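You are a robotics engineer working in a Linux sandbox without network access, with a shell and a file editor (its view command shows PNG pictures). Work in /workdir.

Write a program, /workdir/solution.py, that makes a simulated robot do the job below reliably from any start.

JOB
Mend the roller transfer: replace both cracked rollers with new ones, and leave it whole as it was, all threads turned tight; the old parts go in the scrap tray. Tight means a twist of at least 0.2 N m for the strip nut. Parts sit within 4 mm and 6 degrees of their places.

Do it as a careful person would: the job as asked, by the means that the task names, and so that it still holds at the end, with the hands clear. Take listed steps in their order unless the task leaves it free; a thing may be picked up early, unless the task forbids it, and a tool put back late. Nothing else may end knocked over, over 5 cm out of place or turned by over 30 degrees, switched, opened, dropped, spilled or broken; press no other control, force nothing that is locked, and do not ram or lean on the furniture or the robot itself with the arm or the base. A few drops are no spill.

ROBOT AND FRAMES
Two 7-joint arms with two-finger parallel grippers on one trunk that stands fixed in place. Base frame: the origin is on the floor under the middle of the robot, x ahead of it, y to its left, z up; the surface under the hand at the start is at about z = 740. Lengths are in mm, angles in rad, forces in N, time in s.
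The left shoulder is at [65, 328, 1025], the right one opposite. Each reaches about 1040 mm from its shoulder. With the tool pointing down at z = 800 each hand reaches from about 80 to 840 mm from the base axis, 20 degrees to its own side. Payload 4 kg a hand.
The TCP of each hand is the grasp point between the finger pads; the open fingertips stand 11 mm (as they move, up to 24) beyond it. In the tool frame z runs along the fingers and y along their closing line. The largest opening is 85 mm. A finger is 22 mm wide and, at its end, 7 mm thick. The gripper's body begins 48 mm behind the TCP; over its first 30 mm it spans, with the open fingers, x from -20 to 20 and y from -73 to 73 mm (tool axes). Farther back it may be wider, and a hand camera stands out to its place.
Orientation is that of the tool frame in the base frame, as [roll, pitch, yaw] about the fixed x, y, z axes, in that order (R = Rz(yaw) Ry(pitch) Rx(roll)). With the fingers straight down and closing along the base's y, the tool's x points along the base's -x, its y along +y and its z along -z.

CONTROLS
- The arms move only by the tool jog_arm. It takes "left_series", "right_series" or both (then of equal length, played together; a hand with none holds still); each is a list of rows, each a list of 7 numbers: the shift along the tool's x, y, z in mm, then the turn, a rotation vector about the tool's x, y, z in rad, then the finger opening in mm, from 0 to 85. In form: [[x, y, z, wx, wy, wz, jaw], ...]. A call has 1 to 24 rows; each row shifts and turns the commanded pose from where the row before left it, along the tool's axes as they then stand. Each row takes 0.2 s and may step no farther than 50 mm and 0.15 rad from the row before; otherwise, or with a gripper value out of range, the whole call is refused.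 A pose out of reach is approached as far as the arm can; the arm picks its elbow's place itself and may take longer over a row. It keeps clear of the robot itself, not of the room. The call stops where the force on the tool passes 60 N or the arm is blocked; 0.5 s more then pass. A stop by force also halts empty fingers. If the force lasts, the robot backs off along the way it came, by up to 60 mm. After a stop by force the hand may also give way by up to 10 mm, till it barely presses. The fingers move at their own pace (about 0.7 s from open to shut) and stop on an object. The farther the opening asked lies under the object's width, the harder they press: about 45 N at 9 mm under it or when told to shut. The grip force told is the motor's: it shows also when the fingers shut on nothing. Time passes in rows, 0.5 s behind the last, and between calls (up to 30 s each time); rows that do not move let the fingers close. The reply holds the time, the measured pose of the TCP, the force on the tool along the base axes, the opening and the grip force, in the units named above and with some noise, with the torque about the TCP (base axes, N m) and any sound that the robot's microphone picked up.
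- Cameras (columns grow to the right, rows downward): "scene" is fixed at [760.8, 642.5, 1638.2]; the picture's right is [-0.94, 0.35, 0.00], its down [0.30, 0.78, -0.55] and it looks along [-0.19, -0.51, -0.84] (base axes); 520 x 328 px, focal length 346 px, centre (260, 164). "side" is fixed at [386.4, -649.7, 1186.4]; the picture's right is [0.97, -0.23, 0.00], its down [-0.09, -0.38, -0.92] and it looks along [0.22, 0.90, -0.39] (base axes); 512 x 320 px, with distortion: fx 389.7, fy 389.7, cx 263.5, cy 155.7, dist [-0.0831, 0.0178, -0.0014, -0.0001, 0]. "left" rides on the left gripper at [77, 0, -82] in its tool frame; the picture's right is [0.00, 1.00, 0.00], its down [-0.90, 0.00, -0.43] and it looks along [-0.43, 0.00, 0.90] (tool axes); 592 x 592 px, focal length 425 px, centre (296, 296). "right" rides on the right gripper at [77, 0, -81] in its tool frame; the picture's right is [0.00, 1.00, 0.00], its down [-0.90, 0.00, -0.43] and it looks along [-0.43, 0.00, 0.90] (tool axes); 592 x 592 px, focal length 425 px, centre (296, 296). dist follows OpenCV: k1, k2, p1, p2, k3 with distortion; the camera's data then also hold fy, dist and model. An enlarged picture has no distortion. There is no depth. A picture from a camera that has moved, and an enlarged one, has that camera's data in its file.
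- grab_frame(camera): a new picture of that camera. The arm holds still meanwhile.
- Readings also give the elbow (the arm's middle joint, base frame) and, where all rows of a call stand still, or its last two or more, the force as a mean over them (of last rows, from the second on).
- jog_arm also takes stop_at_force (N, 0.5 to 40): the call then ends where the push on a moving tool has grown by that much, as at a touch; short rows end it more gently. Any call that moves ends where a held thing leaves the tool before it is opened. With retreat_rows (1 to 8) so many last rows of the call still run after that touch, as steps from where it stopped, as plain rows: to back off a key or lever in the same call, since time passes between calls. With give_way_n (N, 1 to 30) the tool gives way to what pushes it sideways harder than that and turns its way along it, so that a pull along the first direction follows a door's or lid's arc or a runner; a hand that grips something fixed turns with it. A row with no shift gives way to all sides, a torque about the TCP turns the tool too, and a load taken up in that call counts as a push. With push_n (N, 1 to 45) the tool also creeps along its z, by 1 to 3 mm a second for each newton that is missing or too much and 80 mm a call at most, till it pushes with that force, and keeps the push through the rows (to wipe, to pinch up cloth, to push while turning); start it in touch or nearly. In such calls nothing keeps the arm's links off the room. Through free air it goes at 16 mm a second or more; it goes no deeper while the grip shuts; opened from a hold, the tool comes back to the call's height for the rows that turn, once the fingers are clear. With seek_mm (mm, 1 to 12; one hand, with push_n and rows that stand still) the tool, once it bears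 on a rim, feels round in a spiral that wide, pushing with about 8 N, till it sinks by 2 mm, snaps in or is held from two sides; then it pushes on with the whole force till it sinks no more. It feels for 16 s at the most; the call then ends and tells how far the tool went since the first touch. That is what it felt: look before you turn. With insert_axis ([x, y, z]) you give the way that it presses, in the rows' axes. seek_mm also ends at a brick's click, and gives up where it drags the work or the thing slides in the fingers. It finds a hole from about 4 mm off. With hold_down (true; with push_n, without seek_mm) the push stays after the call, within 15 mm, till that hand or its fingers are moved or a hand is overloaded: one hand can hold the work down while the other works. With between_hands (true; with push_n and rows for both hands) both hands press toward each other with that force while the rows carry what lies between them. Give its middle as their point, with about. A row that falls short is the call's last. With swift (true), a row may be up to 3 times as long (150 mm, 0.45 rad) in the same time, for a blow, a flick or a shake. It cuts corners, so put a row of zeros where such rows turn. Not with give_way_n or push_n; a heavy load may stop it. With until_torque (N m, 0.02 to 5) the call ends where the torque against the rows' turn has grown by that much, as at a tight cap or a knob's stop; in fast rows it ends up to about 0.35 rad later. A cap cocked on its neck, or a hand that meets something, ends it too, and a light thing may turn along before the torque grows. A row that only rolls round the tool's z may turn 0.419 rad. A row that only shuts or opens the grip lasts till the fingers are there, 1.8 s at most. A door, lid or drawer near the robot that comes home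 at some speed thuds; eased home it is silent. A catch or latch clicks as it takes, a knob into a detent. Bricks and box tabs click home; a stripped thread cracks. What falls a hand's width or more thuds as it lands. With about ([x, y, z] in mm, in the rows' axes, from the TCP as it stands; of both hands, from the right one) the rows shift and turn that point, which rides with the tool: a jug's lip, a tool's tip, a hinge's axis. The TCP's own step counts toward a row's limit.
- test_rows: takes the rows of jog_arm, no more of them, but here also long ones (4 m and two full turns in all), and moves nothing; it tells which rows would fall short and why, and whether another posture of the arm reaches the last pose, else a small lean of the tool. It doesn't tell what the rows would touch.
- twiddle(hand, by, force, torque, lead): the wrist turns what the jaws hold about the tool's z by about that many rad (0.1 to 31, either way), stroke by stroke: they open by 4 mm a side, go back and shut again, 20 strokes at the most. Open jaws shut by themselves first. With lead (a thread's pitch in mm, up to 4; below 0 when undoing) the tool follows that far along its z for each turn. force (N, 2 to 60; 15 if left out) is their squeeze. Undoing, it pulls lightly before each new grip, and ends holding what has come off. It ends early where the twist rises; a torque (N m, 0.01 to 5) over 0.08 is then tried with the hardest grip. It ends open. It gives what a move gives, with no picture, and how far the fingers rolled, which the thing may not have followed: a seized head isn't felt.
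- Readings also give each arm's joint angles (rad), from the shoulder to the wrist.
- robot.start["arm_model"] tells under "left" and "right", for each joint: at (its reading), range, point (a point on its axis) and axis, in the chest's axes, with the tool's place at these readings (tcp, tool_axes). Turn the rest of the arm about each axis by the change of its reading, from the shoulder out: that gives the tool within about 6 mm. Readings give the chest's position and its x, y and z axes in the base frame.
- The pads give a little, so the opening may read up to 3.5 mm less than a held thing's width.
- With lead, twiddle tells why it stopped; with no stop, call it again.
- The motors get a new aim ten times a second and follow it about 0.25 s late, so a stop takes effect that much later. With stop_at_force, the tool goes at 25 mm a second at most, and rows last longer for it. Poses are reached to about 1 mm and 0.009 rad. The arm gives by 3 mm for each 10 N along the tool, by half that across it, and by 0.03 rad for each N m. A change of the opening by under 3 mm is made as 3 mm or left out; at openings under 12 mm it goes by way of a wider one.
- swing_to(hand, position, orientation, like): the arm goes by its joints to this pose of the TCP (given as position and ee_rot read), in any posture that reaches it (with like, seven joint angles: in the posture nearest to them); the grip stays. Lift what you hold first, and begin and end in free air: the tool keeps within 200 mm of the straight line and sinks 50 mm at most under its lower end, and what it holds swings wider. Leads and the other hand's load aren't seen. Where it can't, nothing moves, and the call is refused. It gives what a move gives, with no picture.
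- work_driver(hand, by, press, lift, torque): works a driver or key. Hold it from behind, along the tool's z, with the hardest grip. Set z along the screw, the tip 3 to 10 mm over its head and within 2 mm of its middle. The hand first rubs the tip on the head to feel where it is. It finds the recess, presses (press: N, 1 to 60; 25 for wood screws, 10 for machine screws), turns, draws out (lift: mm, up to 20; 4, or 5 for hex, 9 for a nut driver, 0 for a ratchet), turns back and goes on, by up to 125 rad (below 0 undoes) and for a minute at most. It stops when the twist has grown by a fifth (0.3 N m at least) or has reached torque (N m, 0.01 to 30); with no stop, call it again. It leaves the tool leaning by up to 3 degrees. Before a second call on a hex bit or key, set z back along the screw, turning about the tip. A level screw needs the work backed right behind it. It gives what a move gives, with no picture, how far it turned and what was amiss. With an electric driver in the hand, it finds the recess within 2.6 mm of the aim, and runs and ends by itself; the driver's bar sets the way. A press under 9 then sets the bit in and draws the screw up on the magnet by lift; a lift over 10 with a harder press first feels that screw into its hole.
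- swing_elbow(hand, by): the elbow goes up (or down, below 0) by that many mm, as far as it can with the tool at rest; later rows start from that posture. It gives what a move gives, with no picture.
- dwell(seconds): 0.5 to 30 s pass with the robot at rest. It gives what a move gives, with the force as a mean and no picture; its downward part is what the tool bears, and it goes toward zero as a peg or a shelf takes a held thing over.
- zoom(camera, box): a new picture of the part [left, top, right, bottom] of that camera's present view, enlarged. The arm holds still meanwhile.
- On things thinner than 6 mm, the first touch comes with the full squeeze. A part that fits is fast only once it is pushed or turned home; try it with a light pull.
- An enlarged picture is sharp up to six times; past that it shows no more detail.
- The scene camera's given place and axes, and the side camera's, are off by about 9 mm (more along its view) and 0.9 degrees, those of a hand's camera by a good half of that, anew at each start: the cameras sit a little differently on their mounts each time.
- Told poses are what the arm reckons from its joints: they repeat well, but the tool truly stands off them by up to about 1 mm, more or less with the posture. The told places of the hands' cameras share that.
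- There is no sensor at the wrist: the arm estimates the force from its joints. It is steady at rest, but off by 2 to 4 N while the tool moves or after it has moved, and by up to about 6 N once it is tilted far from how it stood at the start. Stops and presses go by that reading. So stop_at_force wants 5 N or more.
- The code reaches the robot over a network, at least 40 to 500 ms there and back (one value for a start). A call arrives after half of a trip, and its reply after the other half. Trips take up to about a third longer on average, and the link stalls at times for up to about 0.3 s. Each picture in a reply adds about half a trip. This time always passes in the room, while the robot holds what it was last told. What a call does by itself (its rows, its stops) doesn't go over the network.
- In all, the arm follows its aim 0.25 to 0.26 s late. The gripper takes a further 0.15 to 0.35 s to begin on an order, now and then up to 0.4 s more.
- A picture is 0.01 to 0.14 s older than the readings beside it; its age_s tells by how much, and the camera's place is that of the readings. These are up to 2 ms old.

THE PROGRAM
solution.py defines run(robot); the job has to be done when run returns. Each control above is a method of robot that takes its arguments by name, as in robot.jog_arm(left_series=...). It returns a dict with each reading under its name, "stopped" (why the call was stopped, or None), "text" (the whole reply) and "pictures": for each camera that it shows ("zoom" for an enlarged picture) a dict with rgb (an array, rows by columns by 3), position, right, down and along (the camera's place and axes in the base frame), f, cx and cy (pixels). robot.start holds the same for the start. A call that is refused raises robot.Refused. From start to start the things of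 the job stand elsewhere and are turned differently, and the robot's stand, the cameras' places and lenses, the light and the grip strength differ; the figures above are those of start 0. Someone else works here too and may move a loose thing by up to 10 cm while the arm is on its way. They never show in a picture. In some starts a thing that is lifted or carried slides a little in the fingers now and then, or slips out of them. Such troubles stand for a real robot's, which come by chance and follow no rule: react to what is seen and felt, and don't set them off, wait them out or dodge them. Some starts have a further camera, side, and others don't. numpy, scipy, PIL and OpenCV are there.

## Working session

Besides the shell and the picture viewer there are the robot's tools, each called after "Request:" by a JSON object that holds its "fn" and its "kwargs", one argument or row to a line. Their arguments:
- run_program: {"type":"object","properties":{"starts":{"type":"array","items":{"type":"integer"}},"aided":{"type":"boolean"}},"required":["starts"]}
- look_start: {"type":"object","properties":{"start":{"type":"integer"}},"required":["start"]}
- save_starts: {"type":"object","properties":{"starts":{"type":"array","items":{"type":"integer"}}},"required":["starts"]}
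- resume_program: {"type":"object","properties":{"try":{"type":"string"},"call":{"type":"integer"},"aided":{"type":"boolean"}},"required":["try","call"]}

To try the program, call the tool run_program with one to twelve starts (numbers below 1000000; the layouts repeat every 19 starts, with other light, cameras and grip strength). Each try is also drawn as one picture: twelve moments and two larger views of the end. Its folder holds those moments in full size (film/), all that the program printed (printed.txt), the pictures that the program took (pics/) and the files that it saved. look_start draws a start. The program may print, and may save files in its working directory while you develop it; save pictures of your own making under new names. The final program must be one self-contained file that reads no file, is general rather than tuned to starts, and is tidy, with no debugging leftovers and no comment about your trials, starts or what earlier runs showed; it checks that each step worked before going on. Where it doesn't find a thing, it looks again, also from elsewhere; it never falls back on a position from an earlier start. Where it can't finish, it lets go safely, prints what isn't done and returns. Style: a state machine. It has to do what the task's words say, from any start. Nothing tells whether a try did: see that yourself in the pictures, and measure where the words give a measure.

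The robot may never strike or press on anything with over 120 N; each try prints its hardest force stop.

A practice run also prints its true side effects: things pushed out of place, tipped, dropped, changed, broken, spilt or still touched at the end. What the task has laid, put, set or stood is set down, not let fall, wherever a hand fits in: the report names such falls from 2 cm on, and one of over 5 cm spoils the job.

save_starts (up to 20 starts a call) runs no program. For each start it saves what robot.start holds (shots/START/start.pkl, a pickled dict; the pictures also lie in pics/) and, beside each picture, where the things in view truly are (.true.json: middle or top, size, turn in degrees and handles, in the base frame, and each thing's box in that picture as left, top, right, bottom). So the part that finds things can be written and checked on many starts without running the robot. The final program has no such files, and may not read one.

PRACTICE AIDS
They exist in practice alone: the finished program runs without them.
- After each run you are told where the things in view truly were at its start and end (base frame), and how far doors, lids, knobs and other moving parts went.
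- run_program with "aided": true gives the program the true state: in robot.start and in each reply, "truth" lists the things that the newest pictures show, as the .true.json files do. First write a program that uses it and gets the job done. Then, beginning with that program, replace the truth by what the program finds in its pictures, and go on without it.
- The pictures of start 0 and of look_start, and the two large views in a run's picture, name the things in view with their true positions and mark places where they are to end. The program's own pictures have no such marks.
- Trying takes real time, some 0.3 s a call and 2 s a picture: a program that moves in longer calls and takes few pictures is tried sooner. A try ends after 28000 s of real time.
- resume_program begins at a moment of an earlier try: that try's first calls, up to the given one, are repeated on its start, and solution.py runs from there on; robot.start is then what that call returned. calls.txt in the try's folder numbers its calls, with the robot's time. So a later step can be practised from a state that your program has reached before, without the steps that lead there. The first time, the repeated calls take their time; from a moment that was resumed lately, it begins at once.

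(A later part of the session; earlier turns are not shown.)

```bash
cd /workdir && for s in 0 8 14; do echo == $s; n=$(grep -n 'does not get tight' runs/014_start$s/log.txt | head -1 | cut -d: -f1); head -$n runs/014_start$s/log.txt | tac | awk '/STATE fetch/{print; exit} {print}' | tac > /tmp/l$s.txt; grep -v '^      #\|^    v' /tmp/l$s.txt | cut -c1-170 | head -30; done; grep '^      #' /tmp/l8.txt | sed -n '14,100p' | sed 's/ q .*\[/ [/; s/ q [-0-9. ]*$//; s/jog_a //' | cut -c7-130
```

```text
== 0
STATE fetch nut (x -69, y +0) #685 t1399 wall 2397
      fit 1 nut_model [512.54  88.27 743.18] up [0.01 0.   1.  ] yaw 6 0.8
      fit 2 nut_model [512.74  88.33 743.94] up [-0. -0.  1.] yaw 6 0.79
    SEEN nut (x -69, y +0) [512.74  88.33 743.94] tilt 0 err [-0.26  0.33 -3.06] yaw -158.0 tilt 180
    GRIP left at [ 0.  0. 20.] yaw 0 z [ 0.  0. -1.] 38.0 short 0.0
STATE insert nut (x -69, y +0) #695 t1425 wall 2435
      fit 1 nut_model [549.36 151.22 822.81] up [-0.01  0.    1.  ] yaw 121 0.69
    HOLD nut (x -69, y +0) True [ 0.41 -0.58 22.94] pitch -0.09 yaw -0.13 err [-0.51  1.17 -4.84] yaw -43.0 tilt 180
    SETTLED [ 0.05  0.17 -0.47  0.12 -0.31 -0.06]
    LOWERED nut (x -69, y +0) -4.0
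STATE screw_on nut (x -69, y +0) #704 t1436 wall 2456
    STROKES (0.0, 4.71238898038469)
    TIGHT False -0.02 24.0
    TIGHT False -0.12 25.2
    TIGHT False -0.13 25.7
    TIGHT False -0.06 26.0
    TIGHT False 0.0 24.0
    TIGHT False -0.12 24.0
    TIGHT False 0.03 24.0
    TIGHT False -0.12 25.2
screw_on: the nut (x -69, y +0) does not get tight
== 8
STATE fetch nut (x +69, y +0) #478 t1063 wall 1984
      fit 1 nut_model [406.   -41.47 742.92] up [ 0.01 -0.    1.  ] yaw -7 0.81
      fit 2 nut_model [405.95 -41.55 743.2 ] up [-0.  0.  1.] yaw -7 0.82
    SEEN nut (x +69, y +0) [405.95 -41.55 743.2 ] tilt 0 err [-0.05 -0.55 -3.8 ] yaw 158.0 tilt 180
    GRIP left at [ 0.  0. 20.] yaw -0 z [ 0.  0. -1.] 38.0 short 0.0
STATE insert nut (x +69, y +0) #488 t1095 wall 2028
      fit 1 nut_model [639.45  49.73 823.33] up [ 0.01 -0.01  1.  ] yaw 101 0.7
    HOLD nut (x +69, y +0) True [ 0.1   0.19 24.37] pitch 0.79 yaw 0.39 err [ 0.23 -0.88 -5.07] yaw -93.0 tilt 179
    SETTLED [-0.22 -0.12  0.42  0.03 -0.05  0.09]
    LOWERED nut (x +69, y +0) -5.6
STATE screw_on nut (x +69, y +0) #496 t1106 wall 2050
    STROKES (0.0, 4.71238898038469)
    TIGHT False 0.03 24.1
    TIGHT False 0.17 25.2
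    TIGHT False 0.19 25.9
    TIGHT False 0.07 25.6
    TIGHT False 0.0 24.1
    TIGHT False 0.1 25.2
    TIGHT False -0.06 25.9
    TIGHT False 0.25 25.6
    TIGHT False 0.09 24.1
    TIGHT False -0.07 25.2
screw_on: the nut (x +69, y +0) does not get tight
== 14
STATE fetch nut (x -69, y +0) #573 t1319 wall 2193
      fit 1 nut_model [416.89 -34.35 742.63] up [0.01 0.   1.  ] yaw 4 0.79
      fit 2 nut_model [417.1  -34.38 742.62] up [-0.  0.  1.] yaw 4 0.79
    SEEN nut (x -69, y +0) [417.1  -34.38 742.62] tilt 0 err [ 0.1   0.62 -4.38] yaw -131.0 tilt 180
    GRIP right at [ 0.  0. 20.] yaw 0 z [ 0.  0. -1.] 38.0 short 0.0
STATE insert nut (x -69, y +0) #583 t1351 wall 2232
      fit 1 nut_model [501.62 -50.99 820.73] up [ 0.01 -0.    1.  ] yaw 171 0.69
    HOLD nut (x -69, y +0) True [ 0.14 -0.48 25.58] pitch 0.61 yaw -0.00 err [ 0.49 -0.99 -4.58] yaw 36.0 tilt 179
    SETTLED [-0.22 -0.19 -0.17  0.08 -0.15  0.1 ]
    LOWERED nut (x -69, y +0) -4.4
STATE screw_on nut (x -69, y +0) #589 t1362 wall 2249
    STROKES (0.0, 4.71238898038469)
    TIGHT False -0.09 24.0
    TIGHT False -0.08 24.0
    TIGHT False -0.08 24.0
    TIGHT False -0.12 24.0
    TIGHT False -0.12 24.0
    TIGHT False 0.01 24.0
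    TIGHT False -0.04 24.0
    TIGHT False 0.0 24.0
screw_on: the nut (x -69, y +0) does not get tight
#498 t1114 l n9 {'until_torque': 0.3} p[639.6, 49.5, 830.0] F[-2.2, 0.9, 0.2] M[-0.02, -0.19, 0.16] w24.1/44.8
#499 t1121 l n16 {'swift': True} p[639.7, 48.8, 824.9] F[-1.1, -0.2, 0.4] M[0.01, -0.29, -0.03] w24.1/44.0
#500 t1128 l n24 {'until_torque': 0.3} p[639.6, 51.3, 824.8] F[-4.5, 2.3, 1.7] M[-0.08, -0.1, 0.07] w24.1/44.8
#501 t1131 l n9 {'until_torque': 0.3} p[640.7, 50.1, 824.7] F[-1.1, -0.3, 2.4] M[0.16, -0.32, 0.13] w24.1/45.0
#502 t1138 l n16 {'swift': True} p[640.1, 48.9, 825.0] F[-1.3, -0.4, 0.7] M[0.09, -0.33, -0.1] w24.1/44.7
#503 t1138 l n1  p[640.0, 49.0, 825.0] F[-0.7, -1.5, 0.0] M[0.31, -0.34, -0.15] w24.1/44.8
#504 t1139 l n1  p[639.9, 49.2, 825.0] F[-0.7, -0.7, 0.5] M[0.14, -0.38, -0.01] w24.1/45.5
#505 t1140 l n1  p[639.8, 49.2, 825.0] F[-0.7, -0.8, -0.2] M[0.19, -0.18, -0.07] w24.1/45.1
#506 t1141 l n1  p[639.8, 49.1, 825.0] F[-0.3, -0.2, 0.9] M[0.06, -0.16, 0.15] w24.1/45.6
#507 t1142 l n1  p[639.7, 49.0, 825.0] F[-0.2, -0.4, 0.8] M[-0.01, -0.12, -0.01] w24.1/44.8
#508 t1142 l n1  p[639.7, 49.2, 825.0] F[-0.6, -0.7, -0.5] M[-0.06, -0.15, -0.02] w24.1/45.1
#509 t1143 l n1  p[639.6, 49.1, 825.0] F[-1.4, -1.3, 0.1] M[0.15, -0.34, -0.09] w24.1/45.0
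#510 t1144 l n1  p[639.6, 49.0, 825.0] F[-0.2, -0.6, 1.0] M[0.13, -0.26, 0.01] w24.1/43.8
#511 t1145 l n1  p[639.6, 49.0, 825.0] F[-2.3, -1.1, 0.3] M[0.14, -0.17, -0.06] w24.1/44.4
#512 t1146 l n1  p[639.6, 48.9, 825.0] F[-2.6, -1.9, -1.0] M[0.23, -0.11, 0.03] w24.1/44.8
#513 t1147 l n1  p[639.6, 49.0, 825.1] F[-3.6, -1.3, 0.0] M[0.01, -0.37, 0.02] w24.1/44.7
#514 t1148 l n1  p[639.6, 49.0, 825.1] F[-3.7, -0.6, 0.5] M[-0.12, -0.27, 0.03] w24.1/45.1
#515 t1148 l n1  p[639.5, 49.0, 825.1] F[-2.2, -2.2, 1.4] M[0.23, -0.04, 0.1] w24.1/44.3
#516 t1149 l n1  p[639.3, 49.1, 825.1] F[-1.8, 0.1, 0.3] M[-0.05, 0.02, 0.05] w24.1/45.0
#517 t1150 l n1  p[639.3, 49.1, 825.1] F[-3.3, -0.4, -1.2] M[-0.05, -0.12, 0.11] w24.1/44.7
#518 t1151 l n1  p[639.2, 49.1, 825.1] F[-2.4, -0.9, 0.0] M[0.08, -0.09, 0.08] w24.1/45.0
#519 t1152 l n1  p[639.3, 49.2, 825.1] F[-3.0, -1.4, 0.6] M[0.21, -0.2, 0.08] w24.1/45.0
#520 t1152 l n1  p[639.2, 49.2, 825.1] F[-3.7, -1.6, -0.2] M[0.23, -0.13, -0.03] w24.1/44.9
#521 t1153 l n1  p[639.1, 49.1, 825.1] F[-4.1, -1.8, 0.9] M[0.0, -0.3, 0.03] w24.1/44.6
#522 t1154 l n1  p[638.9, 48.9, 825.2] F[-3.0, -1.2, 0.7] M[-0.08, -0.1, 0.1] w24.1/45.2
#523 t1155 l n1  p[638.9, 49.1, 825.2] F[-4.5, -1.0, 0.8] M[0.05, -0.24, 0.19] w24.1/44.9
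#524 t1156 l n1  p[638.7, 49.3, 825.2] F[-3.3, -0.7, 0.2] M[0.05, -0.1, 0.08] w24.1/44.5
#525 t1157 l n1  p[638.8, 49.2, 825.2] F[-4.8, 0.5, 0.1] M[-0.08, 0.03, 0.14] w24.1/44.6
#526 t1158 l n1  p[638.7, 49.1, 825.2] F[-5.1, 0.6, 1.6] M[-0.02, -0.06, 0.22] w24.1/44.7
#527 t1158 l n1  p[638.7, 49.0, 825.2] F[-6.4, -0.9, 1.8] M[0.16, -0.25, 0.01] w24.1/45.1
#528 t1159 l n1  p[638.7, 49.4, 825.2] F[-4.8, 1.0, 1.6] M[0.0, -0.11, -0.09] w24.1/44.5
#529 t1160 l n1  p[638.6, 49.3, 825.2] F[-5.5, 1.1, 0.4] M[0.03, -0.24, -0.01] w24.1/45.1
#530 t1161 l n1  p[638.5, 49.3, 825.2] F[-4.5, -1.3, -0.2] M[0.14, -0.09, 0.03] w24.1/44.4
#531 t1165 l n9 {'swift': True} p[640.3, 48.9, 825.2] F[-0.6, 0.2, 1.8] M[-0.09, -0.19, 0.17] w25.2/44.5
#532 t1171 l n24 {'until_torque': 0.3} p[639.5, 49.5, 825.1] F[-1.8, 0.8, 0.2] M[0.0, -0.35, -0.19] w24.1/45.1
#533 t1172 l n9 {'until_torque': 0.3} p[639.5, 49.6, 825.1] F[-0.4, 0.6, 0.9] M[-0.02, -0.27, 0.09] w24.1/45.2 ['stopped in 
#534 t1178 l n14 {'swift': True} p[639.1, 49.5, 825.6] F[-0.1, -0.4, -0.8] M[0.03, -0.21, 0.03] w25.2/44.9
#535 t1179 l n1  p[639.0, 49.5, 825.5] F[0.4, -1.2, 0.3] M[0.05, -0.13, 0.14] w25.2/44.3
#536 t1180 l n1  p[639.2, 49.5, 825.5] F[-0.2, -0.4, 0.2] M[-0.01, -0.19, 0.02] w25.2/44.4
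#537 t1180 l n1  p[639.1, 49.5, 825.5] F[0.3, 0.1, 0.1] M[-0.09, -0.13, 0.03] w25.2/44.4
#538 t1181 l n1  p[639.4, 49.5, 825.6] F[-1.7, -0.4, 0.9] M[0.27, -0.28, 0.02] w25.2/44.7
#539 t1182 l n1  p[639.4, 49.5, 825.6] F[-0.9, 0.1, 0.0] M[0.1, -0.24, 0.13] w25.2/44.5
#540 t1183 l n1  p[639.4, 49.5, 825.6] F[-0.1, 0.0, -1.0] M[0.0, -0.1, 0.06] w25.2/44.8
#541 t1184 l n1  p[639.3, 49.5, 825.6] F[-0.4, -1.4, 0.1] M[0.18, -0.21, 0.21] w25.2/45.2
#542 t1184 l n1  p[639.4, 49.6, 825.6] F[-0.8, -0.2, -0.3] M[0.04, -0.28, 0.11] w25.2/45.2
#543 t1185 l n1  p[639.3, 49.5, 825.6] F[0.4, 1.1, 0.2] M[0.02, -0.1, 0.01] w25.2/44.7
#544 t1186 l n1  p[639.3, 49.5, 825.6] F[0.7, -1.2, 0.1] M[0.34, -0.16, 0.06] w25.2/45.1
#545 t1187 l n1  p[639.5, 49.7, 825.6] F[-0.2, -0.5, -0.7] M[0.09, -0.13, 0.09] w25.2/45.0
#546 t1188 l n1  p[639.4, 49.7, 825.6] F[-0.2, 1.1, 0.1] M[-0.19, -0.09, 0.04] w25.2/44.7
#547 t1189 l n1  p[639.4, 49.6, 825.6] F[-0.2, -0.5, 0.1] M[0.21, -0.13, 0.23] w25.2/44.4
#548 t1189 l n1  p[639.5, 49.7, 825.6] F[-0.5, -0.6, 0.2] M[0.15, -0.23, 0.06] w25.2/44.8
#549 t1190 l n1  p[639.6, 49.8, 825.6] F[-0.2, -0.1, 0.5] M[0.1, -0.2, 0.07] w25.2/44.8
#550 t1191 l n1  p[639.4, 49.6, 825.6] F[-0.7, 0.8, 1.5] M[-0.16, -0.23, 0.22] w25.2/44.9
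#551 t1192 l n1  p[639.6, 49.8, 825.6] F[-1.0, -0.4, 0.2] M[0.06, -0.22, 0.15] w25.2/45.1
#552 t1193 l n1  p[639.7, 49.9, 825.6] F[0.2, -0.5, 0.8] M[0.02, -0.1, 0.16] w25.2/44.9
#553 t1194 l n1  p[639.6, 49.7, 825.6] F[-0.4, -0.6, 0.5] M[0.02, -0.24, 0.05] w25.2/44.5
#554 t1194 l n1  p[639.5, 49.6, 825.6] F[-0.7, 0.0, -0.7] M[-0.06, -0.29, 0.01] w25.2/44.7
#555 t1195 l n1  p[639.3, 49.7, 825.8] F[0.0, -1.0, 1.4] M[0.05, -0.01, 0.08] w25.2/45.1
#556 t1196 l n1  p[639.3, 49.7, 825.8] F[0.8, -0.1, 0.2] M[0.07, 0.11, 0.19] w25.2/45.2
#557 t1197 l n1  p[639.2, 49.6, 825.8] F[0.4, -1.3, 0.1] M[0.3, 0.0, 0.0] w25.2/44.7
#558 t1198 l n1  p[639.3, 49.7, 825.8] F[0.5, -1.5, -0.6] M[0.2, -0.06, 0.2] w25.2/44.9
#559 t1198 l n1  p[639.5, 49.8, 825.8] F[-0.5, -1.0, 0.1] M[0.09, -0.15, 0.26] w25.2/44.2
#560 t1199 l n1  p[639.5, 49.7, 825.8] F[0.3, -1.5, 1.0] M[0.14, 0.04, 0.26] w25.2/44.9
#561 t1200 l n1  p[639.5, 49.8, 825.8] F[0.2, 0.1, -0.1] M[-0.06, -0.07, 0.17] w25.2/44.2
#562 t1201 l n1  p[639.5, 49.9, 825.8] F[0.0, 0.3, 0.9] M[-0.12, -0.15, 0.17] w25.2/44.9
#563 t1205 l n9 {'swift': True} p[639.2, 49.2, 825.9] F[-0.1, -0.6, 0.4] M[-0.04, -0.07, 0.08] w25.9/44.5
#564 t1210 l n24 {'until_torque': 0.3} p[639.1, 49.7, 825.9] F[-2.9, 1.4, 0.5] M[0.01, -0.32, 0.06] w25.9/44.7
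#565 t1213 l n9 {'until_torque': 0.3} p[639.3, 49.7, 825.9] F[-0.8, 1.2, 3.0] M[-0.09, -0.05, 0.11] w25.9/44.7
#566 t1220 l n16 {'swift': True} p[639.4, 49.1, 825.6] F[0.6, -1.9, -0.3] M[0.2, 0.07, 0.25] w25.9/44.2
#567 t1221 l n1  p[639.4, 49.0, 825.5] F[-0.5, 0.0, -0.6] M[0.02, -0.17, 0.17] w25.9/44.5
#568 t1221 l n1  p[639.6, 49.2, 825.5] F[-0.8, -0.3, 1.4] M[0.13, -0.12, 0.19] w25.9/44.5
#569 t1222 l n1  p[639.7, 49.2, 825.5] F[-0.3, -0.4, 0.1] M[0.08, -0.02, 0.17] w25.9/44.7
#570 t1223 l n1  p[639.6, 49.3, 825.5] F[0.4, 0.3, -0.3] M[-0.11, 0.11, 0.0] w25.9/44.4
#571 t1224 l n1  p[639.6, 49.3, 825.5] F[-0.1, 0.1, -1.1] M[-0.01, -0.04, 0.04] w25.9/44.7
#572 t1225 l n1  p[639.6, 49.3, 825.5] F[0.0, -0.3, -1.3] M[0.09, 0.01, 0.01] w25.9/43.8
#573 t1226 l n1  p[639.6, 49.3, 825.5] F[-0.2, -0.9, 0.6] M[0.05, -0.14, -0.03] w25.9/45.2
#574 t1226 l n1  p[639.5, 49.3, 825.5] F[-1.3, -1.0, -0.6] M[0.07, -0.37, -0.08] w25.9/45.1
#575 t1227 l n1  p[639.6, 49.4, 825.5] F[0.0, -1.5, 0.4] M[0.13, -0.21, 0.14] w25.9/44.4
#576 t1228 l n1  p[639.6, 49.5, 825.5] F[0.3, -0.6, -1.0] M[-0.08, -0.16, 0.12] w25.9/45.0
#577 t1229 l n1  p[639.6, 49.8, 825.5] F[0.4, -1.3, -0.6] M[0.14, -0.13, 0.13] w25.9/44.1
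#578 t1230 l n1  p[639.6, 49.7, 825.5] F[-1.5, -0.3, -0.4] M[-0.03, -0.23, 0.14] w25.9/45.0
#579 t1231 l n1  p[639.6, 49.6, 825.5] F[0.7, -0.4, 0.0] M[0.0, 0.17, 0.21] w25.9/44.3
#580 t1231 l n1  p[639.5, 49.4, 825.5] F[0.3, -0.7, -0.4] M[0.07, 0.08, 0.1] w25.9/45.1
#581 t1232 l n1  p[639.5, 49.5, 825.5] F[1.0, 0.1, 0.5] M[0.01, 0.1, 0.03] w25.9/44.9
#582 t1233 l n1  p[639.5, 49.6, 825.5] F[-0.7, -0.7, -0.1] M[0.05, -0.18, 0.06] w25.9/44.8
#583 t1234 l n1  p[639.4, 49.4, 825.5] F[0.1, -1.2, 0.5] M[0.18, -0.1, -0.06] w25.9/44.8
#584 t1235 l n1  p[639.5, 49.5, 825.5] F[-0.1, 0.1, 0.6] M[-0.1, -0.18, 0.03] w25.9/45.0
```

```bash
cd /workdir && wc -l src/*.py && cat src/a_base.py src/b_view.py
```

```text
  124 src/a_base.py
  153 src/b_view.py
  169 src/c_fit.py
  235 src/d_parts.py
  233 src/e_arm.py
  715 src/f_job.py
 1629 total
"""Mends the roller transfer.

The nuts and the guide strips come off and are laid on the table, the cracked
rollers go into the scrap tray, new ones go from the rack into their slots, and
the strips and nuts go back on. Everything is found with the hand cameras, which
are first calibrated on the transfer itself. A part that slips or is moved is
looked for and, where it lies awkwardly, laid right in front of the transfer.
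Lengths are in mm, angles in rad.
"""
from collections import Counter, namedtuple
from itertools import product

import cv2
import numpy as np
from scipy.spatial.transform import Rotation

UP = np.array([0., 0., 1.])
DOWN = np.diag([1., -1., -1.])      # axes of a tool that points down, camera ahead
TABLE_GUESS = 740.

# The transfer, in its own axes: origin on the table under its middle, x along the rollers.
STRIP_X = 69.
SLOTS_Y = (110., 66., 22., -22., -66., -110.)
PLATE_TOP, WALL_TOP, DOWEL_TOP, STUD_TOP = 5., 46., 55., 71.
ROLLER_Z, STRIP_Z, NUT_Z = 37., 52., 65.5
THREAD_LEAD, THREAD_TURNS = 1., 6.3
NUT_FLATS = 24.
TRAY_FLOOR, TRAY_RIM = 4., 40.

# The robot.
OPEN = 85.
FINGER_REACH, FINGER_HALF = 24., 11.
UPPER_ARM, FOREARM, WRIST_LENGTH = 421., 314., 310.
LEAST_SPAN, MOST_SPAN = 280., 712.   # from the shoulder to the wrist
HOME_JOINTS = [-0.4, 0.1, 0., 1.9, 0., 1.1, 0.]


class Trouble(Exception):
    """A step has not worked."""


# ---------------------------------------------------------------- geometry

def rot(vector):
    return cv2.Rodrigues(np.array(vector, float))[0]


def rotvec(matrix):
    return Rotation.from_matrix(matrix).as_rotvec()


def unit(v):
    return v / (np.linalg.norm(v, axis=-1, keepdims=True) + 1e-12)


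def wrap(angle, period=2 * np.pi):
    return (angle + period / 2) % period - period / 2


def spacing(a, b):
    """The distance between two points, seen from above."""
    return float(np.hypot(a[0] - b[0], a[1] - b[1]))


class Pose:
    """A place p and axes R (as columns)."""

    def __init__(self, p, axes=np.eye(3)):
        self.p, self.R = np.array(p, float), np.array(axes, float)

    def __matmul__(self, other):
        return Pose(self.at(other.p), self.R @ other.R)

    def inverse(self):
        return Pose(-self.R.T @ self.p, self.R.T)

    def at(self, local):
        return np.asarray(local, float) @ self.R.T + self.p

    def local(self, points):
        return (np.asarray(points, float) - self.p) @ self.R

    def moved(self, shift):
        return Pose(self.p + shift, self.R)

    def raised(self, by):
        return self.moved(UP * by)

    def at_height(self, z):
        return self.raised(z - self.p[2])

    def nudged(self, twist):
        """Shifted and turned along its own axes."""
        return self @ Pose(twist[:3], rot(twist[3:]))

    def turned(self, angle, about=None):
        """Turned about a plumb line."""
        about = self.p if about is None else about
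        turn = rot(UP * angle)
        return Pose(about + turn @ (self.p - about), turn @ self.R)

    def twist_to(self, other):
        step = self.inverse() @ other
        return np.r_[step.p, rotvec(step.R)]

    @property
    def yaw(self):
        return float(np.arctan2(self.R[1, 0], self.R[0, 0]))


def level(p, yaw=0.):
    return Pose(p, rot(UP * yaw))


def tool_axes(yaw, lean):
    """Fingers down and the camera toward yaw; a lean swings the wrist the other way."""
    return rot(UP * yaw) @ rot([0, -lean, 0]) @ DOWN


def tool_yaw(axes):
    return float(np.arctan2(axes[0, 1], -axes[1, 1]))


CAMERA_MOUNT = Pose([77., 0., -81.8], rot([0, -0.4452, 0]) @ rot(UP * np.pi / 2))


# ---------------------------------------------------------------- pictures

def told_camera(picture):
    u, _, vt = np.linalg.svd(np.stack([picture[k] for k in ('right', 'down', 'along')], 1))
    return Pose(picture['position'], u @ vt)


def tints(rgb):
    """How red and how yellow colours are, whatever their brightness."""
    r, g, b = np.moveaxis(np.log(rgb + 6), -1, 0)
    return r - g, g - b


def is_colour(name, rgb):
    red, yellow = tints(rgb)
    if name == 'green':
        return (red < -0.2) & (yellow > 0.05)
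    if name == 'red':
        return (red > 0.55) & (yellow < 0.3)
    if name == 'brass':
        gleam = (rgb[..., 1] > 190) & (yellow > 0.18) & (yellow - red > 0.18)
        return (red > -0.08) & (gleam | (yellow - red > 0.22) & (yellow > 0.33))
    if name in ('wood', 'brown'):
        return (red > 0.08) & (red < 0.45) & (yellow > 0.08) & (yellow - red < 0.2)
    return (abs(red) < 0.1) & (abs(yellow) < 0.12) & (rgb[..., 2] > 95)


# Mixes of red, green and blue that are brighter on a thing of that colour than beside it.
CONTRAST = {'green': (-0.7, 1., -0.3), 'red': (1., -1.3, 0.), 'white': (0., 0., 1.)}
YELLOWNESS = (0.5, 0.3, -0.8)


class View:
    """A picture from a hand's camera, and where the hand was."""

    def __init__(self, picture, tool, mount, width, gain):
        self.f, self.centre = picture['f'], np.array([picture['cx'], picture['cy']], float)
        self.detail = np.sqrt(self.f / 425)
        self.rgb = cv2.GaussianBlur(picture['rgb'].astype(np.float32), (0, 0), 0.6 * self.detail)
        self.rgb *= gain
        self.tool, self.camera, self.width = tool, tool @ mount, width

    def project(self, points):
        local = self.camera.local(points)
        return self.centre + self.f * local[..., :2] / np.maximum(local[..., 2:], 1e-3)

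    def ray(self, pixel):
        """The way from the camera to what a pixel shows, for each mm of depth."""
        return self.camera.R @ np.r_[(np.array(pixel) - self.centre) / self.f, 1]

    def sample(self, pixels):
        at = (pixels - 0.5).astype(np.float32).reshape(len(pixels), -1, 2)
        rgb = cv2.remap(self.rgb, at, None, cv2.INTER_LINEAR, borderMode=cv2.BORDER_REPLICATE)
        return rgb.reshape(*pixels.shape[:-1], 3)

    def sees(self, points):
        """Which points lie in the picture and not behind the gripper."""
        pixels = self.project(points)
        seen = ((pixels > 3) & (pixels < np.array(self.rgb.shape[1::-1]) - 3)).all(-1)
        half = self.width / 2
        tip = np.interp(self.width, [26, 40, 60, 85], [24, 22.6, 18.9, 11])
        boxes = [([-12, half, tip - 40], [12, half + 9, tip + 1]),
                 ([-15, half + 3, -50], [15, half + 20, tip - 13]),
                 ([-20, half + 3, -60], [20, half + 35, tip - 44]),
                 ([-38, 0, -200], [20, 75, -49])]
        for mirror in ([1, 1, 1], [1, -1, 1]):
            eye = self.tool.local(self.camera.p) * mirror
            way = self.tool.local(points) * mirror - eye + 1e-9
            for low, high in boxes:
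                a, b = (low - eye) / way, (high - eye) / way
                seen &= np.minimum(a, b).max(-1).clip(0) >= np.maximum(a, b).min(-1).clip(None, 1)
        return seen

    def colours(self, points):
        return self.sample(self.project(points))

    def find_edges(self, contrast, points, along, outward, span):
        """For each point of a model, the nearest clear edge across it: pixel, normal, strength."""
        pixels = self.project(points)
        tangent = unit(self.project(points + 0.2 * along) - pixels)
        normal = np.stack([tangent[:, 1], -tangent[:, 0]], 1)
        normal *= np.sign(((self.project(points + 0.2 * outward) - pixels) * normal).sum(1))[:, None]
        step = 0.5 * self.detail
        count = int(np.ceil(span / 0.5)) + 3
        across = np.arange(-count, count + 1) * step
        profile = sum(self.sample(pixels[:, None] + across[:, None] * normal[:, None]
                                  + aside * self.detail * tangent[:, None])
                      for aside in (-1.2, 0., 1.2)) / 3
        fall = profile[:, :-4] - profile[:, 4:]
        if contrast in CONTRAST:
            fall = fall @ CONTRAST[contrast]
        else:
            shade = (profile[:, :-4] + profile[:, 4:]).mean(-1) / 2
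            change = np.linalg.norm(fall, axis=-1) * 6 / np.sqrt(shade + 20)
            fall = 0.3 * change + abs(fall @ YELLOWNESS) if contrast == 'brass' else change
        peaks = (fall[:, 1:-1] >= fall[:, :-2]) & (fall[:, 1:-1] > fall[:, 2:])
        heights = np.where(peaks, fall[:, 1:-1], 0)
        best = np.argmax(heights / (1 + (across[3:-3] / (span * self.detail)) ** 2), 1)
        rows = np.arange(len(points))
        a, b, c = (fall[rows, best + i] for i in range(3))
        offset = across[best + 3] + step * np.clip(0.5 * (a - c) / np.minimum(a - 2 * b + c, -1e-6), -1, 1)
        return pixels + offset[:, None] * normal, normal, heights[rows, best]


class Plan:
    """What a view shows of a level plane round an origin, as a map seen from above."""

    CELL = 2.

    def __init__(self, view, origin, radius):
        self.origin = origin
        self.points = origin.at(self.grid(radius))
        self.rgb, self.seen = view.colours(self.points), view.sees(self.points)

    @classmethod
    def grid(cls, radius):
        count = int(np.ceil(radius / cls.CELL))
        line = np.arange(-count, count + 1) * cls.CELL
        return np.stack(np.broadcast_arrays(line[:, None], line[None], 0.), -1)

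    def mask(self, colour):
        """Where a colour shows. Brown is wood of a deeper and darker shade than the table's."""
        mask = is_colour(colour, self.rgb) & self.seen
        if colour == 'brown' and mask.any():
            depth = sum(tints(self.rgb)) - 0.3 * np.log(self.rgb[..., 1] + 6)
            mask &= depth > np.median(depth[mask]) + 0.11
        return mask

    def share(self, mask, boxes, yaw):
        """For each cell, the share of the mask under boxes (x, y, half length, half width) laid there."""
        radius = max(np.hypot(abs(x) + a, abs(y) + b) for x, y, a, b in boxes)
        local = self.grid(radius) @ rot(UP * (yaw - self.origin.yaw))
        kernel = np.max([((np.array([a, b]) - abs(local[..., :2] - [x, y])) / self.CELL + 0.5).clip(0, 1).prod(-1)
                         for x, y, a, b in boxes], 0).astype(np.float32)
        return cv2.filter2D(mask.astype(np.float32), -1, kernel / kernel.sum(), borderType=cv2.BORDER_CONSTANT)

    def matches(self, colour, inside, outside, least=0.4):
        """Poses where the colour fills one set of boxes and leaves the other free, best first."""
        mask = self.mask(colour)
        if not mask.any():
            return []
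        yaws = self.origin.yaw + np.radians(np.arange(-90, 90, 3))
        scores = np.array([self.share(mask, inside, yaw) - 0.6 * self.share(mask, outside, yaw) for yaw in yaws])
        best, turn = scores.max(0), scores.argmax(0)
        found = []
        while best.max() > least and len(found) < 8:
            cell = np.unravel_index(best.argmax(), best.shape)
            found.append(level(self.points[cell], yaws[turn[cell]]))
            _, _, length, width = inside[0]
            best[(abs(found[-1].local(self.points)[..., :2]) < [1.5 * length, 1.6 * width + 3]).all(-1)] = 0
        return found
```

```bash
cd /workdir && cat src/c_fit.py
```

```text
# ---------------------------------------------------------------- models and their fit
# A model gives, for an eye in the thing's own axes, the edges that show from there:
# an array of (point, direction along the edge, direction out of the thing).

def straight(start, end, outward, count):
    start, end = np.array(start, float), np.array(end, float)
    points = start + (np.arange(count)[:, None] + 0.5) / count * (end - start)
    return np.stack(np.broadcast_arrays(points, unit(end - start), np.array(outward, float)), 1)


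def circle(centre, radius, count, flats=None):
    """A ring about z, round or with flats; a radius below zero makes it a hole's."""
    angles = (np.arange(count) + 0.5) * 2 * np.pi / count
    aside = wrap(angles, 2 * np.pi / flats) if flats else np.zeros(count)
    outward = np.stack([np.cos(angles - aside), np.sin(angles - aside), np.zeros(count)], 1)
    along = np.cross(UP, outward)
    return np.stack([centre + radius * (outward + np.tan(aside)[:, None] * along), along, outward], 1)


def rectangle(length, width, z, corner, counts):
    return np.concatenate(
        [straight([corner - length, s * width, z], [length - corner, s * width, z], [0, s, 0], counts[0]) for s in (1, -1)]
        + [straight([s * length, corner - width, z], [s * length, width - corner, z], [s, 0, 0], counts[1]) for s in (1, -1)])


def placed(pose, edges):
    edges = edges @ pose.R.T
    edges[:, 0] += pose.p
    return edges


def cylinder(eye, radius, low, high, counts, ends=True, flats=None):
    """The outline of a cylinder about z and the rims of its side; with ends, all round the nearer end."""
    edges = []
    if np.hypot(*eye[:2]) > 1.2 * radius:
        spread = np.arccos(radius / np.hypot(*eye[:2]))
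        for angle in np.arctan2(eye[1], eye[0]) + np.array([-spread, spread]):
            outward = np.array([np.cos(angle), np.sin(angle), 0])
            edges.append(straight(radius * outward + UP * low, radius * outward + UP * high, outward, counts[0]))
    for z, sign in ((low, -1), (high, 1)):
        rim = circle(UP * z, radius, counts[1], flats)
        facing = (unit(eye - rim[:, 0]) * rim[:, 2]).sum(1) > 0.1
        rim[facing, 2] = UP * sign
        edges.append(rim if ends and sign * (eye[2] - z) > 0 else rim[facing])
    return np.concatenate(edges)


def strip_model(eye):
    return np.concatenate([rectangle(145, 7, 6, 2, (72, 6)), circle([0, 0, 6], -3.3, 20)]
                          + [circle([x, 0, 6], -3.3, 12) for x in (-133, 133)])


def tipped_strip_model(eye):
    return rectangle(145, 6, 7, 2, (48, 8))


def transfer_model(eye):
    strip = strip_model(eye)
    strip = strip[abs(strip[:, 0, 0]) > 22]
    return np.concatenate([placed(level([x, 0, STRIP_Z], np.pi / 2), strip) for x in (-STRIP_X, STRIP_X)])


def roller_model(eye):
    lying = Pose([0, 0, 0], rot([0, np.pi / 2, 0]))
    return placed(lying, cylinder(lying.local(eye), 13, -59.5, 59.5, (24, 36), ends=False))


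def nut_model(eye):
    sideways = np.hypot(*unit(eye)[:2])
    edges = [cylinder(eye, 12.63, -2.5, 7.5, (int(2 + 8 * sideways ** 4), 48), flats=12)]
    if abs(eye[2]) > 0.3 * np.linalg.norm(eye):
        edges.append(circle(UP * 7.5 * np.sign(eye[2]), -3.2, 20))
    if eye[2] < 0.3 * np.linalg.norm(eye):
        edges.append(cylinder(eye, 7, -7.5, -2.5, (2, 24)))
    return np.concatenate(edges)


def tray_model(eye):
    return rectangle(100, 70, TRAY_RIM, 18, (24, 16))


Fit = namedtuple('Fit', 'pose support')


def twist_rows(pose, points, slopes):
    return np.hstack([slopes @ pose.R, np.cross(points - pose.p, slopes) @ pose.R])


def compare(view, pose, model, contrast, span):
    """How far a model's edges lie from the picture's, how that changes as they move, and their weights."""
    edges = placed(pose, model(pose.local(view.camera.p)))
    edges = edges[view.sees(edges[:, 0])]
    if not len(edges):
        return np.zeros((0, 3)), np.zeros((0, 3)), np.zeros(0), np.zeros(0)
    points = edges[:, 0]
    found, normal, strength = view.find_edges(contrast, points, edges[:, 1], edges[:, 2], span)

    def misses(shift):
        return ((view.project(points + shift) - found) * normal).sum(1) / view.detail

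    slopes = np.stack([misses(0.05 * axis) - misses(-0.05 * axis) for axis in np.eye(3)], 1) / 0.1
    return points, slopes, misses(0.), np.clip(strength / 4 - 1, 0, 1)


def robust_step(rows, misses, weights, strayed, sigma, span):
    """The change that best removes the misses, heeding outliers little and staying near the guess."""
    sigma = np.array(sigma, float)
    step = np.zeros(len(sigma))
    for scale in span / np.array([1, 2, 3, 4, 4]):
        weighted = rows.T * (4 * weights / (1 + ((misses + rows @ step) / scale) ** 2) ** 2)
        step = -np.linalg.solve(weighted @ rows + np.diag(sigma ** -2), weighted @ misses + strayed / sigma ** 2)
    return step


def fit(views, guess, model, contrast, sigma, spans=(16, 10, 6, 3, 2, 2)):
    """Moves a model onto its edges; the support is the share of them that were found."""
    pose, support = guess, 0.
    for span in spans:
        points, slopes, misses, weights = map(np.concatenate, zip(
            *[compare(view, pose, model, contrast, span) for view in views]))
        if len(points) < 20:
            return Fit(guess, 0.)
        rows = twist_rows(pose, points, slopes)
        step = robust_step(rows, misses, weights, guess.twist_to(pose), sigma, span)
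        pose = pose.nudged(step)
        support = float(np.mean(weights * (abs(misses + rows @ step) < 1.2)))
    return Fit(pose, support)


def colour_share(view, pose, model, colour):
    """The share of a model's edges that have a colour just inside them."""
    edges = placed(pose, model(pose.local(view.camera.p)))
    inner = edges[:, 0] - 2.5 * edges[:, 2]
    inner = inner[view.sees(inner)]
    return float(is_colour(colour, view.colours(inner)).mean()) if len(inner) else 0.


def best_fit(views, guesses, model, colour, sigma, good=0.93, lowest=0.):
    """Of the fits from several guesses, the best that has the thing's colour; a good one ends the search."""
    best = Fit(guesses[0], 0.)
    for guess in guesses:
        pose, support = fit(views, guess, model, colour, sigma)
        support *= min(1., colour_share(views[0], pose, model, colour) / 0.5)
        if support > best.support and pose.p[2] > lowest:
            best = Fit(pose, support)
        if best.support >= good:
            break
    return best


def fit_mount(views, transfer, mount):
    """Finds a camera's place on its hand together with the transfer's, from views of the transfer."""
    sigma = [10, 10, 10, 1e-4, 1e-4, 0.03, 4, 4, 8, 0.01, 0.01, 0.01]
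    guess, support = transfer, 0.
    for span in (16, 12, 8, 4, 3, 2, 2):
        blocks = []
        for view in views:
            view.camera = view.tool @ mount
            points, slopes, misses, weights = compare(view, transfer, transfer_model, 'green', span)
            rows = np.hstack([twist_rows(transfer, points, slopes), -twist_rows(view.camera, points, slopes)])
            blocks.append((rows, misses, weights))
        rows, misses, weights = map(np.concatenate, zip(*blocks))
        strayed = np.r_[guess.twist_to(transfer), CAMERA_MOUNT.twist_to(mount)]
        step = robust_step(rows, misses, weights, strayed, sigma, span)
        transfer, mount = transfer.nudged(step[:6]), mount.nudged(step[6:])
        support = float(np.mean(weights * (abs(misses + rows @ step) < 1.2)))
    return Fit(level(transfer.p, transfer.yaw), support), mount
```

```bash
cd /workdir && cat src/d_parts.py
```

```text
# ---------------------------------------------------------------- the parts, and finding them in a view

# length: from its middle to its end; width: across the grip; opening: of the fingers round it;
# rest: its middle over what it lies on; tip: how far under its middle the fingertips should go.
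Kind = namedtuple('Kind', 'name colour model length width opening rest tip')
NUT = Kind('nut', 'brass', nut_model, 13., 25., 38., 7.5, 4.)
STRIP = Kind('strip', 'green', strip_model, 145., 14., 28., 6., 4.)
ROLLER = Kind('white roller', 'white', roller_model, 60., 26., 37., 13., 6.)
CRACKED = Kind('cracked roller', 'brown', roller_model, 60., 26., 37., 13., 6.)


class Part:
    """A part and its seat in the transfer.

    Its state is 'seated', 'tight' (a nut), 'held', 'lying' (off the transfer),
    'lost' (to be looked for), 'buried' (under the rollers) or 'scrapped'.
    """

    def __init__(self, kind, seat, state):
        self.kind, self.seat, self.state = kind, seat, state
        self.pose = None        # where it was last known to be
        self.felt_seat = None   # where its seat was felt to be as it came off
        self.bad_grips = []     # tool poses that did not get hold of it

    def __str__(self):
        return f'{self.kind.name} (x {self.seat.p[0]:+.0f}, y {self.seat.p[1]:+.0f})'

    @property
    def upright(self):
        return self.pose.R[2, 2] > (0.96 if self.kind is NUT else 0.995)

    def misses(self, tool):
        """How often a grip like this one has failed."""
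        return sum(np.linalg.norm(bad.twist_to(tool) / [8, 8, 8, 0.25, 0.25, 0.25]) < 1 for bad in self.bad_grips)


def slide_to_height(view, pose, z):
    """The pose at another height that shows in the same place of the picture."""
    way = pose.p - view.camera.p
    return pose.moved(way * (z - pose.p[2]) / way[2])


def spot_nuts(view, near, radius):
    """Where brass of a nut's size shows, as if it lay at a point's height; nuts that touch show apart."""
    plan = Plan(view, level(near), radius)
    brass = cv2.morphologyEx(plan.mask('brass').astype(np.uint8), cv2.MORPH_CLOSE, np.ones((5, 5)))
    _, blobs, stats, _ = cv2.connectedComponentsWithStats(cv2.morphologyEx(brass, cv2.MORPH_OPEN, np.ones((3, 3))))
    short = np.hypot(stats[:, cv2.CC_STAT_WIDTH], stats[:, cv2.CC_STAT_HEIGHT]) * Plan.CELL < 95
    share = cv2.GaussianBlur(short[blobs].astype(np.float32), (0, 0), 3.)
    peaks = plan.points[(share > 0.42) & (share == cv2.dilate(share, np.ones((9, 9))))]
    return [level(peak) for i, peak in enumerate(peaks) if all(spacing(peak, other) > 8 for other in peaks[:i])]


def spot_bars(view, kind, near, radius):
    """Where something of a strip's or a roller's colour and shape shows, as if it lay at a point's height."""
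    inside = [(0, 0, kind.length - 2, 0.4 * kind.width)]
    beside = [(0, s * (kind.width / 2 + 10), kind.length, 3) for s in (1, -1)]
    beyond = [(s * (kind.length + 12), 0, 10, kind.width / 2 + 4) for s in (1, -1)]
    return Plan(view, level(near), radius).matches(kind.colour, inside, beside + beyond)


def measure_nut(views, guess, table):
    """Fits a nut, whichever way up and however high it lies."""
    tilts = [(0, 0), (0, 0.26), (np.pi, 0), (np.pi, 0.26)]
    tilts += [(tilt, yaw) for tilt in (0.75, np.pi / 2, 2.4) for yaw in np.arange(12) * np.pi / 6]
    heights = [guess.p[2]] + [table + z for z in (12, 40, 64) if abs(table + z - guess.p[2]) > 10]
    guesses = [guess] + [slide_to_height(views[0], Pose(guess.p, rot(UP * yaw) @ rot([0, tilt, 0])), z)
                         for tilt, yaw in tilts for z in heights]
    return best_fit(views, guesses, nut_model, NUT.colour, [5, 5, 15, 0.3, 0.3, 0.3], 0.96, table)


def measure_bar(views, kind, guess, table):
    """Fits a strip or a roller that lies on the table or on something that stands there."""
    heights = [guess.p[2]] + [table + kind.rest + z for z in (0, 15, 32, 50)]
    guesses = [slide_to_height(views[0], level(guess.p, guess.yaw), z).nudged([0, 0, 0, 0, pitch, 0])
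               for pitch in (0, 0.25, -0.25) for z in heights]
    sigma, lowest = [8, 8, 12, 1e-4, 0.1, 0.08], table + kind.rest - 12
    found = best_fit(views, guesses, kind.model, kind.colour, sigma, 0.93, lowest)
    if kind is STRIP and found.support < 0.85:
        tipped = fit(views, found.pose, tipped_strip_model, kind.colour, sigma)
        if tipped.support > found.support + 0.1 and tipped.pose.p[2] > lowest:
            return Fit(tipped.pose.nudged([0, 0, 0, np.pi / 2, 0, 0]), tipped.support)
    return found


def measure_part(views, kind, guess, table):
    return measure_nut(views, guess, table) if kind is NUT else measure_bar(views, kind, guess, table)


def spot_transfer(view, near):
    """Rough poses of the transfer, known by its two green strips."""
    top = STRIP_Z + STRIP.rest
    strips = [(x, 0, 6, 145) for x in (-STRIP_X, STRIP_X)]
    beside = [(x + aside, 0, 8, 145) for x in (-STRIP_X, STRIP_X) for aside in (-21, 21)]
    found = Plan(view, level(near + UP * top), 320).matches('green', strips, beside, least=0.3)
    return [pose.raised(-top) for pose in found]


def measure_transfer(view, guess):
    found = fit([view], guess, transfer_model, 'green', [10, 10, 12, 1e-4, 1e-4, 0.05])
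    return level(found.pose.p, wrap(found.pose.yaw, np.pi)) if found.support > 0.7 else None


def spot_tray(view, near):
    round_it = [(0, y, 100, 8) for y in (-82, 82)] + [(x, 0, 8, 70) for x in (-112, 112)]
    found = Plan(view, level(near + UP * TRAY_RIM), 320).matches('red', [(0, 0, 98, 68)], round_it, least=0.3)
    return [pose.raised(-TRAY_RIM) for pose in found]


def measure_tray(view, guess, least=0.6):
    found = fit([view], guess, tray_model, 'red', [15, 15, 1, 1e-4, 1e-4, 0.1])
    return level(found.pose.p, found.pose.yaw) if found.support > least else None


def look_into_tray(view, tray):
    """How many cracked rollers lie in the tray, and where another one has most room."""
    plan = Plan(view, tray.raised(TRAY_FLOOR + CRACKED.rest), 110)
    x, y, _ = np.moveaxis(plan.origin.local(plan.points), -1, 0)
    roller = plan.mask('wood') & (abs(x) < 97) & (abs(y) < 67)
    count = int(roller.sum() * Plan.CELL ** 2 / (2 * CRACKED.length * CRACKED.width) + 0.6)
    lane = min((-24, 24), key=lambda lane: (roller & (abs(x) < 60) & (abs(y - lane) < 28)).sum())
    return count, plan.origin @ level([0, lane, 0])


def slot_colour(view, seat):
    """'white' or 'wood' for the roller in a slot, None if it shows none."""
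    points = seat.at([[x, y, 12] for x in range(-50, 51, 4) for y in (-4, 0, 4)])
    rgb = view.colours(points)[view.sees(points)]
    return next((name for name in ('white', 'wood') if len(rgb) > 20 and is_colour(name, rgb).mean() > 0.5), None)


# ---------------------------------------------------------------- grips, and room for them

# frame: what counts as the part's pose while it is held; the part is laid down with this frame level.
Grip = namedtuple('Grip', 'tool opening frame')


def grasp(kind, lean):
    """The tool's pose in the axes of a part that it holds, the fingers clear of what the part lies on."""
    axes = tool_axes(0, lean)
    tip = min(kind.tip, kind.rest - 2 - FINGER_HALF * abs(np.sin(lean)))
    return Pose(axes[:, 2] * (tip / np.cos(lean) - FINGER_REACH), axes)


def plain_grip(kind, pose, lean):
    return Grip(pose @ grasp(kind, lean), kind.opening, pose)


def ways_to_right_nut(pose):
    """Tool axes to take a nut with and to lay it down with, and a cost for the tilt that is left."""
    head, leans = pose.R[:, 2], np.arange(-0.4, 0.95, 0.1)
    for turn in np.arange(8) * np.pi / 4:
        for lean in (-0.4, 0, 0.3, 0.6, 0.9):
            axes = tool_axes(np.arctan2(head[1], head[0]) + turn, lean)
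            costs = [np.arccos(np.clip(tool_axes(0, end)[2] @ axes.T @ head, -1, 1)) + 0.2 * abs(end - 0.2)
                     for end in leans]
            skew = abs(np.sin(2 * turn)) * np.hypot(*head[:2])
            yield axes, tool_axes(0, leans[np.argmin(costs)]), min(costs) + skew + 0.2 * abs(lean)


def ways_to_right_bar(pose, tipped, rolls):
    """The same for a strip or a roller; a tipped strip is rolled till it falls on its face."""
    for turn, roll, lean in product((0, np.pi), rolls, (0, 0.3, 0.6)):
        along = rot(UP * pose.yaw) @ rot([0, -np.arcsin(pose.R[2, 0]), 0]) @ rot(UP * turn) @ rot([roll, 0, 0])
        yield along @ tool_axes(0, lean), rot([tipped * 1., 0, 0]) @ tool_axes(0, lean), 0.4 * lean + abs(roll)


def righting_grips(kind, pose):
    """Grips on a part however it lies, each with a cost."""
    tipped = kind is STRIP and abs(pose.R[2, 2]) < 0.5
    middle = pose.at(UP * 2.5) if kind is NUT else pose.p
    rolls = [0] if kind is STRIP else [0, 0.3, -0.3]
    for axes, end, cost in ways_to_right_nut(pose) if kind is NUT else ways_to_right_bar(pose, tipped, rolls):
        along = rot(UP * tool_yaw(axes))[:, 0] if kind is NUT else pose.R[:, 0]
        deep = Pose(middle + axes[:, 2] * ((-2 if tipped else kind.tip) - FINGER_REACH), axes)
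        for share in (0, 0.3, -0.3, 0.55, -0.55):
            for narrower in (0, 6):
                grip = Grip(deep.moved(along * share * kind.length), kind.opening - narrower,
                            Pose(pose.p, axes @ end.T))
                yield grip, cost + 0.4 * abs(share) + 0.02 * narrower


def hand_outline(width, opening):
    """Points on the underside of a hand whose fingers close from an opening to a width, in the tool's axes."""
    sections = ((0, 7, 11), (18, 10, 11), (30, 19, 14), (48, 31, 20), (88, 54, 20))   # behind, out, across
    fingers = [(x, side * y, FINGER_REACH - behind) for behind, out, across in sections for side in (1, -1)
               for x in np.linspace(-across, across, 5) for y in np.linspace(width / 2, opening / 2 + out, 4)]
    camera = [(x, y, -80) for x in (67, 103) for y in (-18, 18)]
    return np.array(fingers + camera)


class Relief:
    """The heights of known things: each is a rectangle, padded all round by a radius."""

    def __init__(self, table):
        self.table, self.solids = table, []

    def add(self, pose, length, width, radius=2.):
        self.solids.append((level(pose.p, pose.yaw), pose.R[2, 0], np.array([length, width]), radius))

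    def add_box(self, top, length, width):
        self.add(top.raised(-2), length, width)

    def add_part(self, part, padding=0.):
        if part.kind is STRIP:
            self.add(part.pose.raised(4), STRIP.length - 2, 5, 2 + padding)
        elif part.kind is NUT:
            self.add(level(part.pose.p), 5, 5, 8 + padding)
        else:
            self.add(part.pose, part.kind.length, 0, part.kind.rest + padding)

    def heights(self, points):
        tops = np.full(points.shape[:-1], self.table)
        for pose, slope, size, radius in self.solids:
            local = pose.local(points)[..., :2]
            rise = radius ** 2 - ((abs(local) - size).clip(0) ** 2).sum(-1)
            top = pose.p[2] + slope * local[..., 0] + np.sqrt(rise.clip(0))
            tops = np.where(rise > 0, np.maximum(tops, top), tops)
        return tops

    def crowding(self, kind, pose):
        """How much stands round a part; what is near counts most."""
        size = np.array([kind.length, kind.width / 2])
        local = Plan.grid(kind.length + 35)[::2, ::2].reshape(-1, 3)
        gaps = np.linalg.norm((abs(local[:, :2]) - size).clip(0), axis=1)
        local, gaps = local[gaps < 35], gaps[gaps < 35]
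        rises = self.heights(level(pose.p, pose.yaw).at(local)) - (pose.p[2] - kind.rest) - 2
        return float(np.sqrt(rises.clip(0)) @ np.exp(-gaps / 8))

    def shortfall(self, tool, width, opening):
        """How far over a pose a hand that comes down will meet something."""
        points = tool.at(hand_outline(width, opening))
        return max(0., float((self.heights(points) - points[:, 2]).max()))
```

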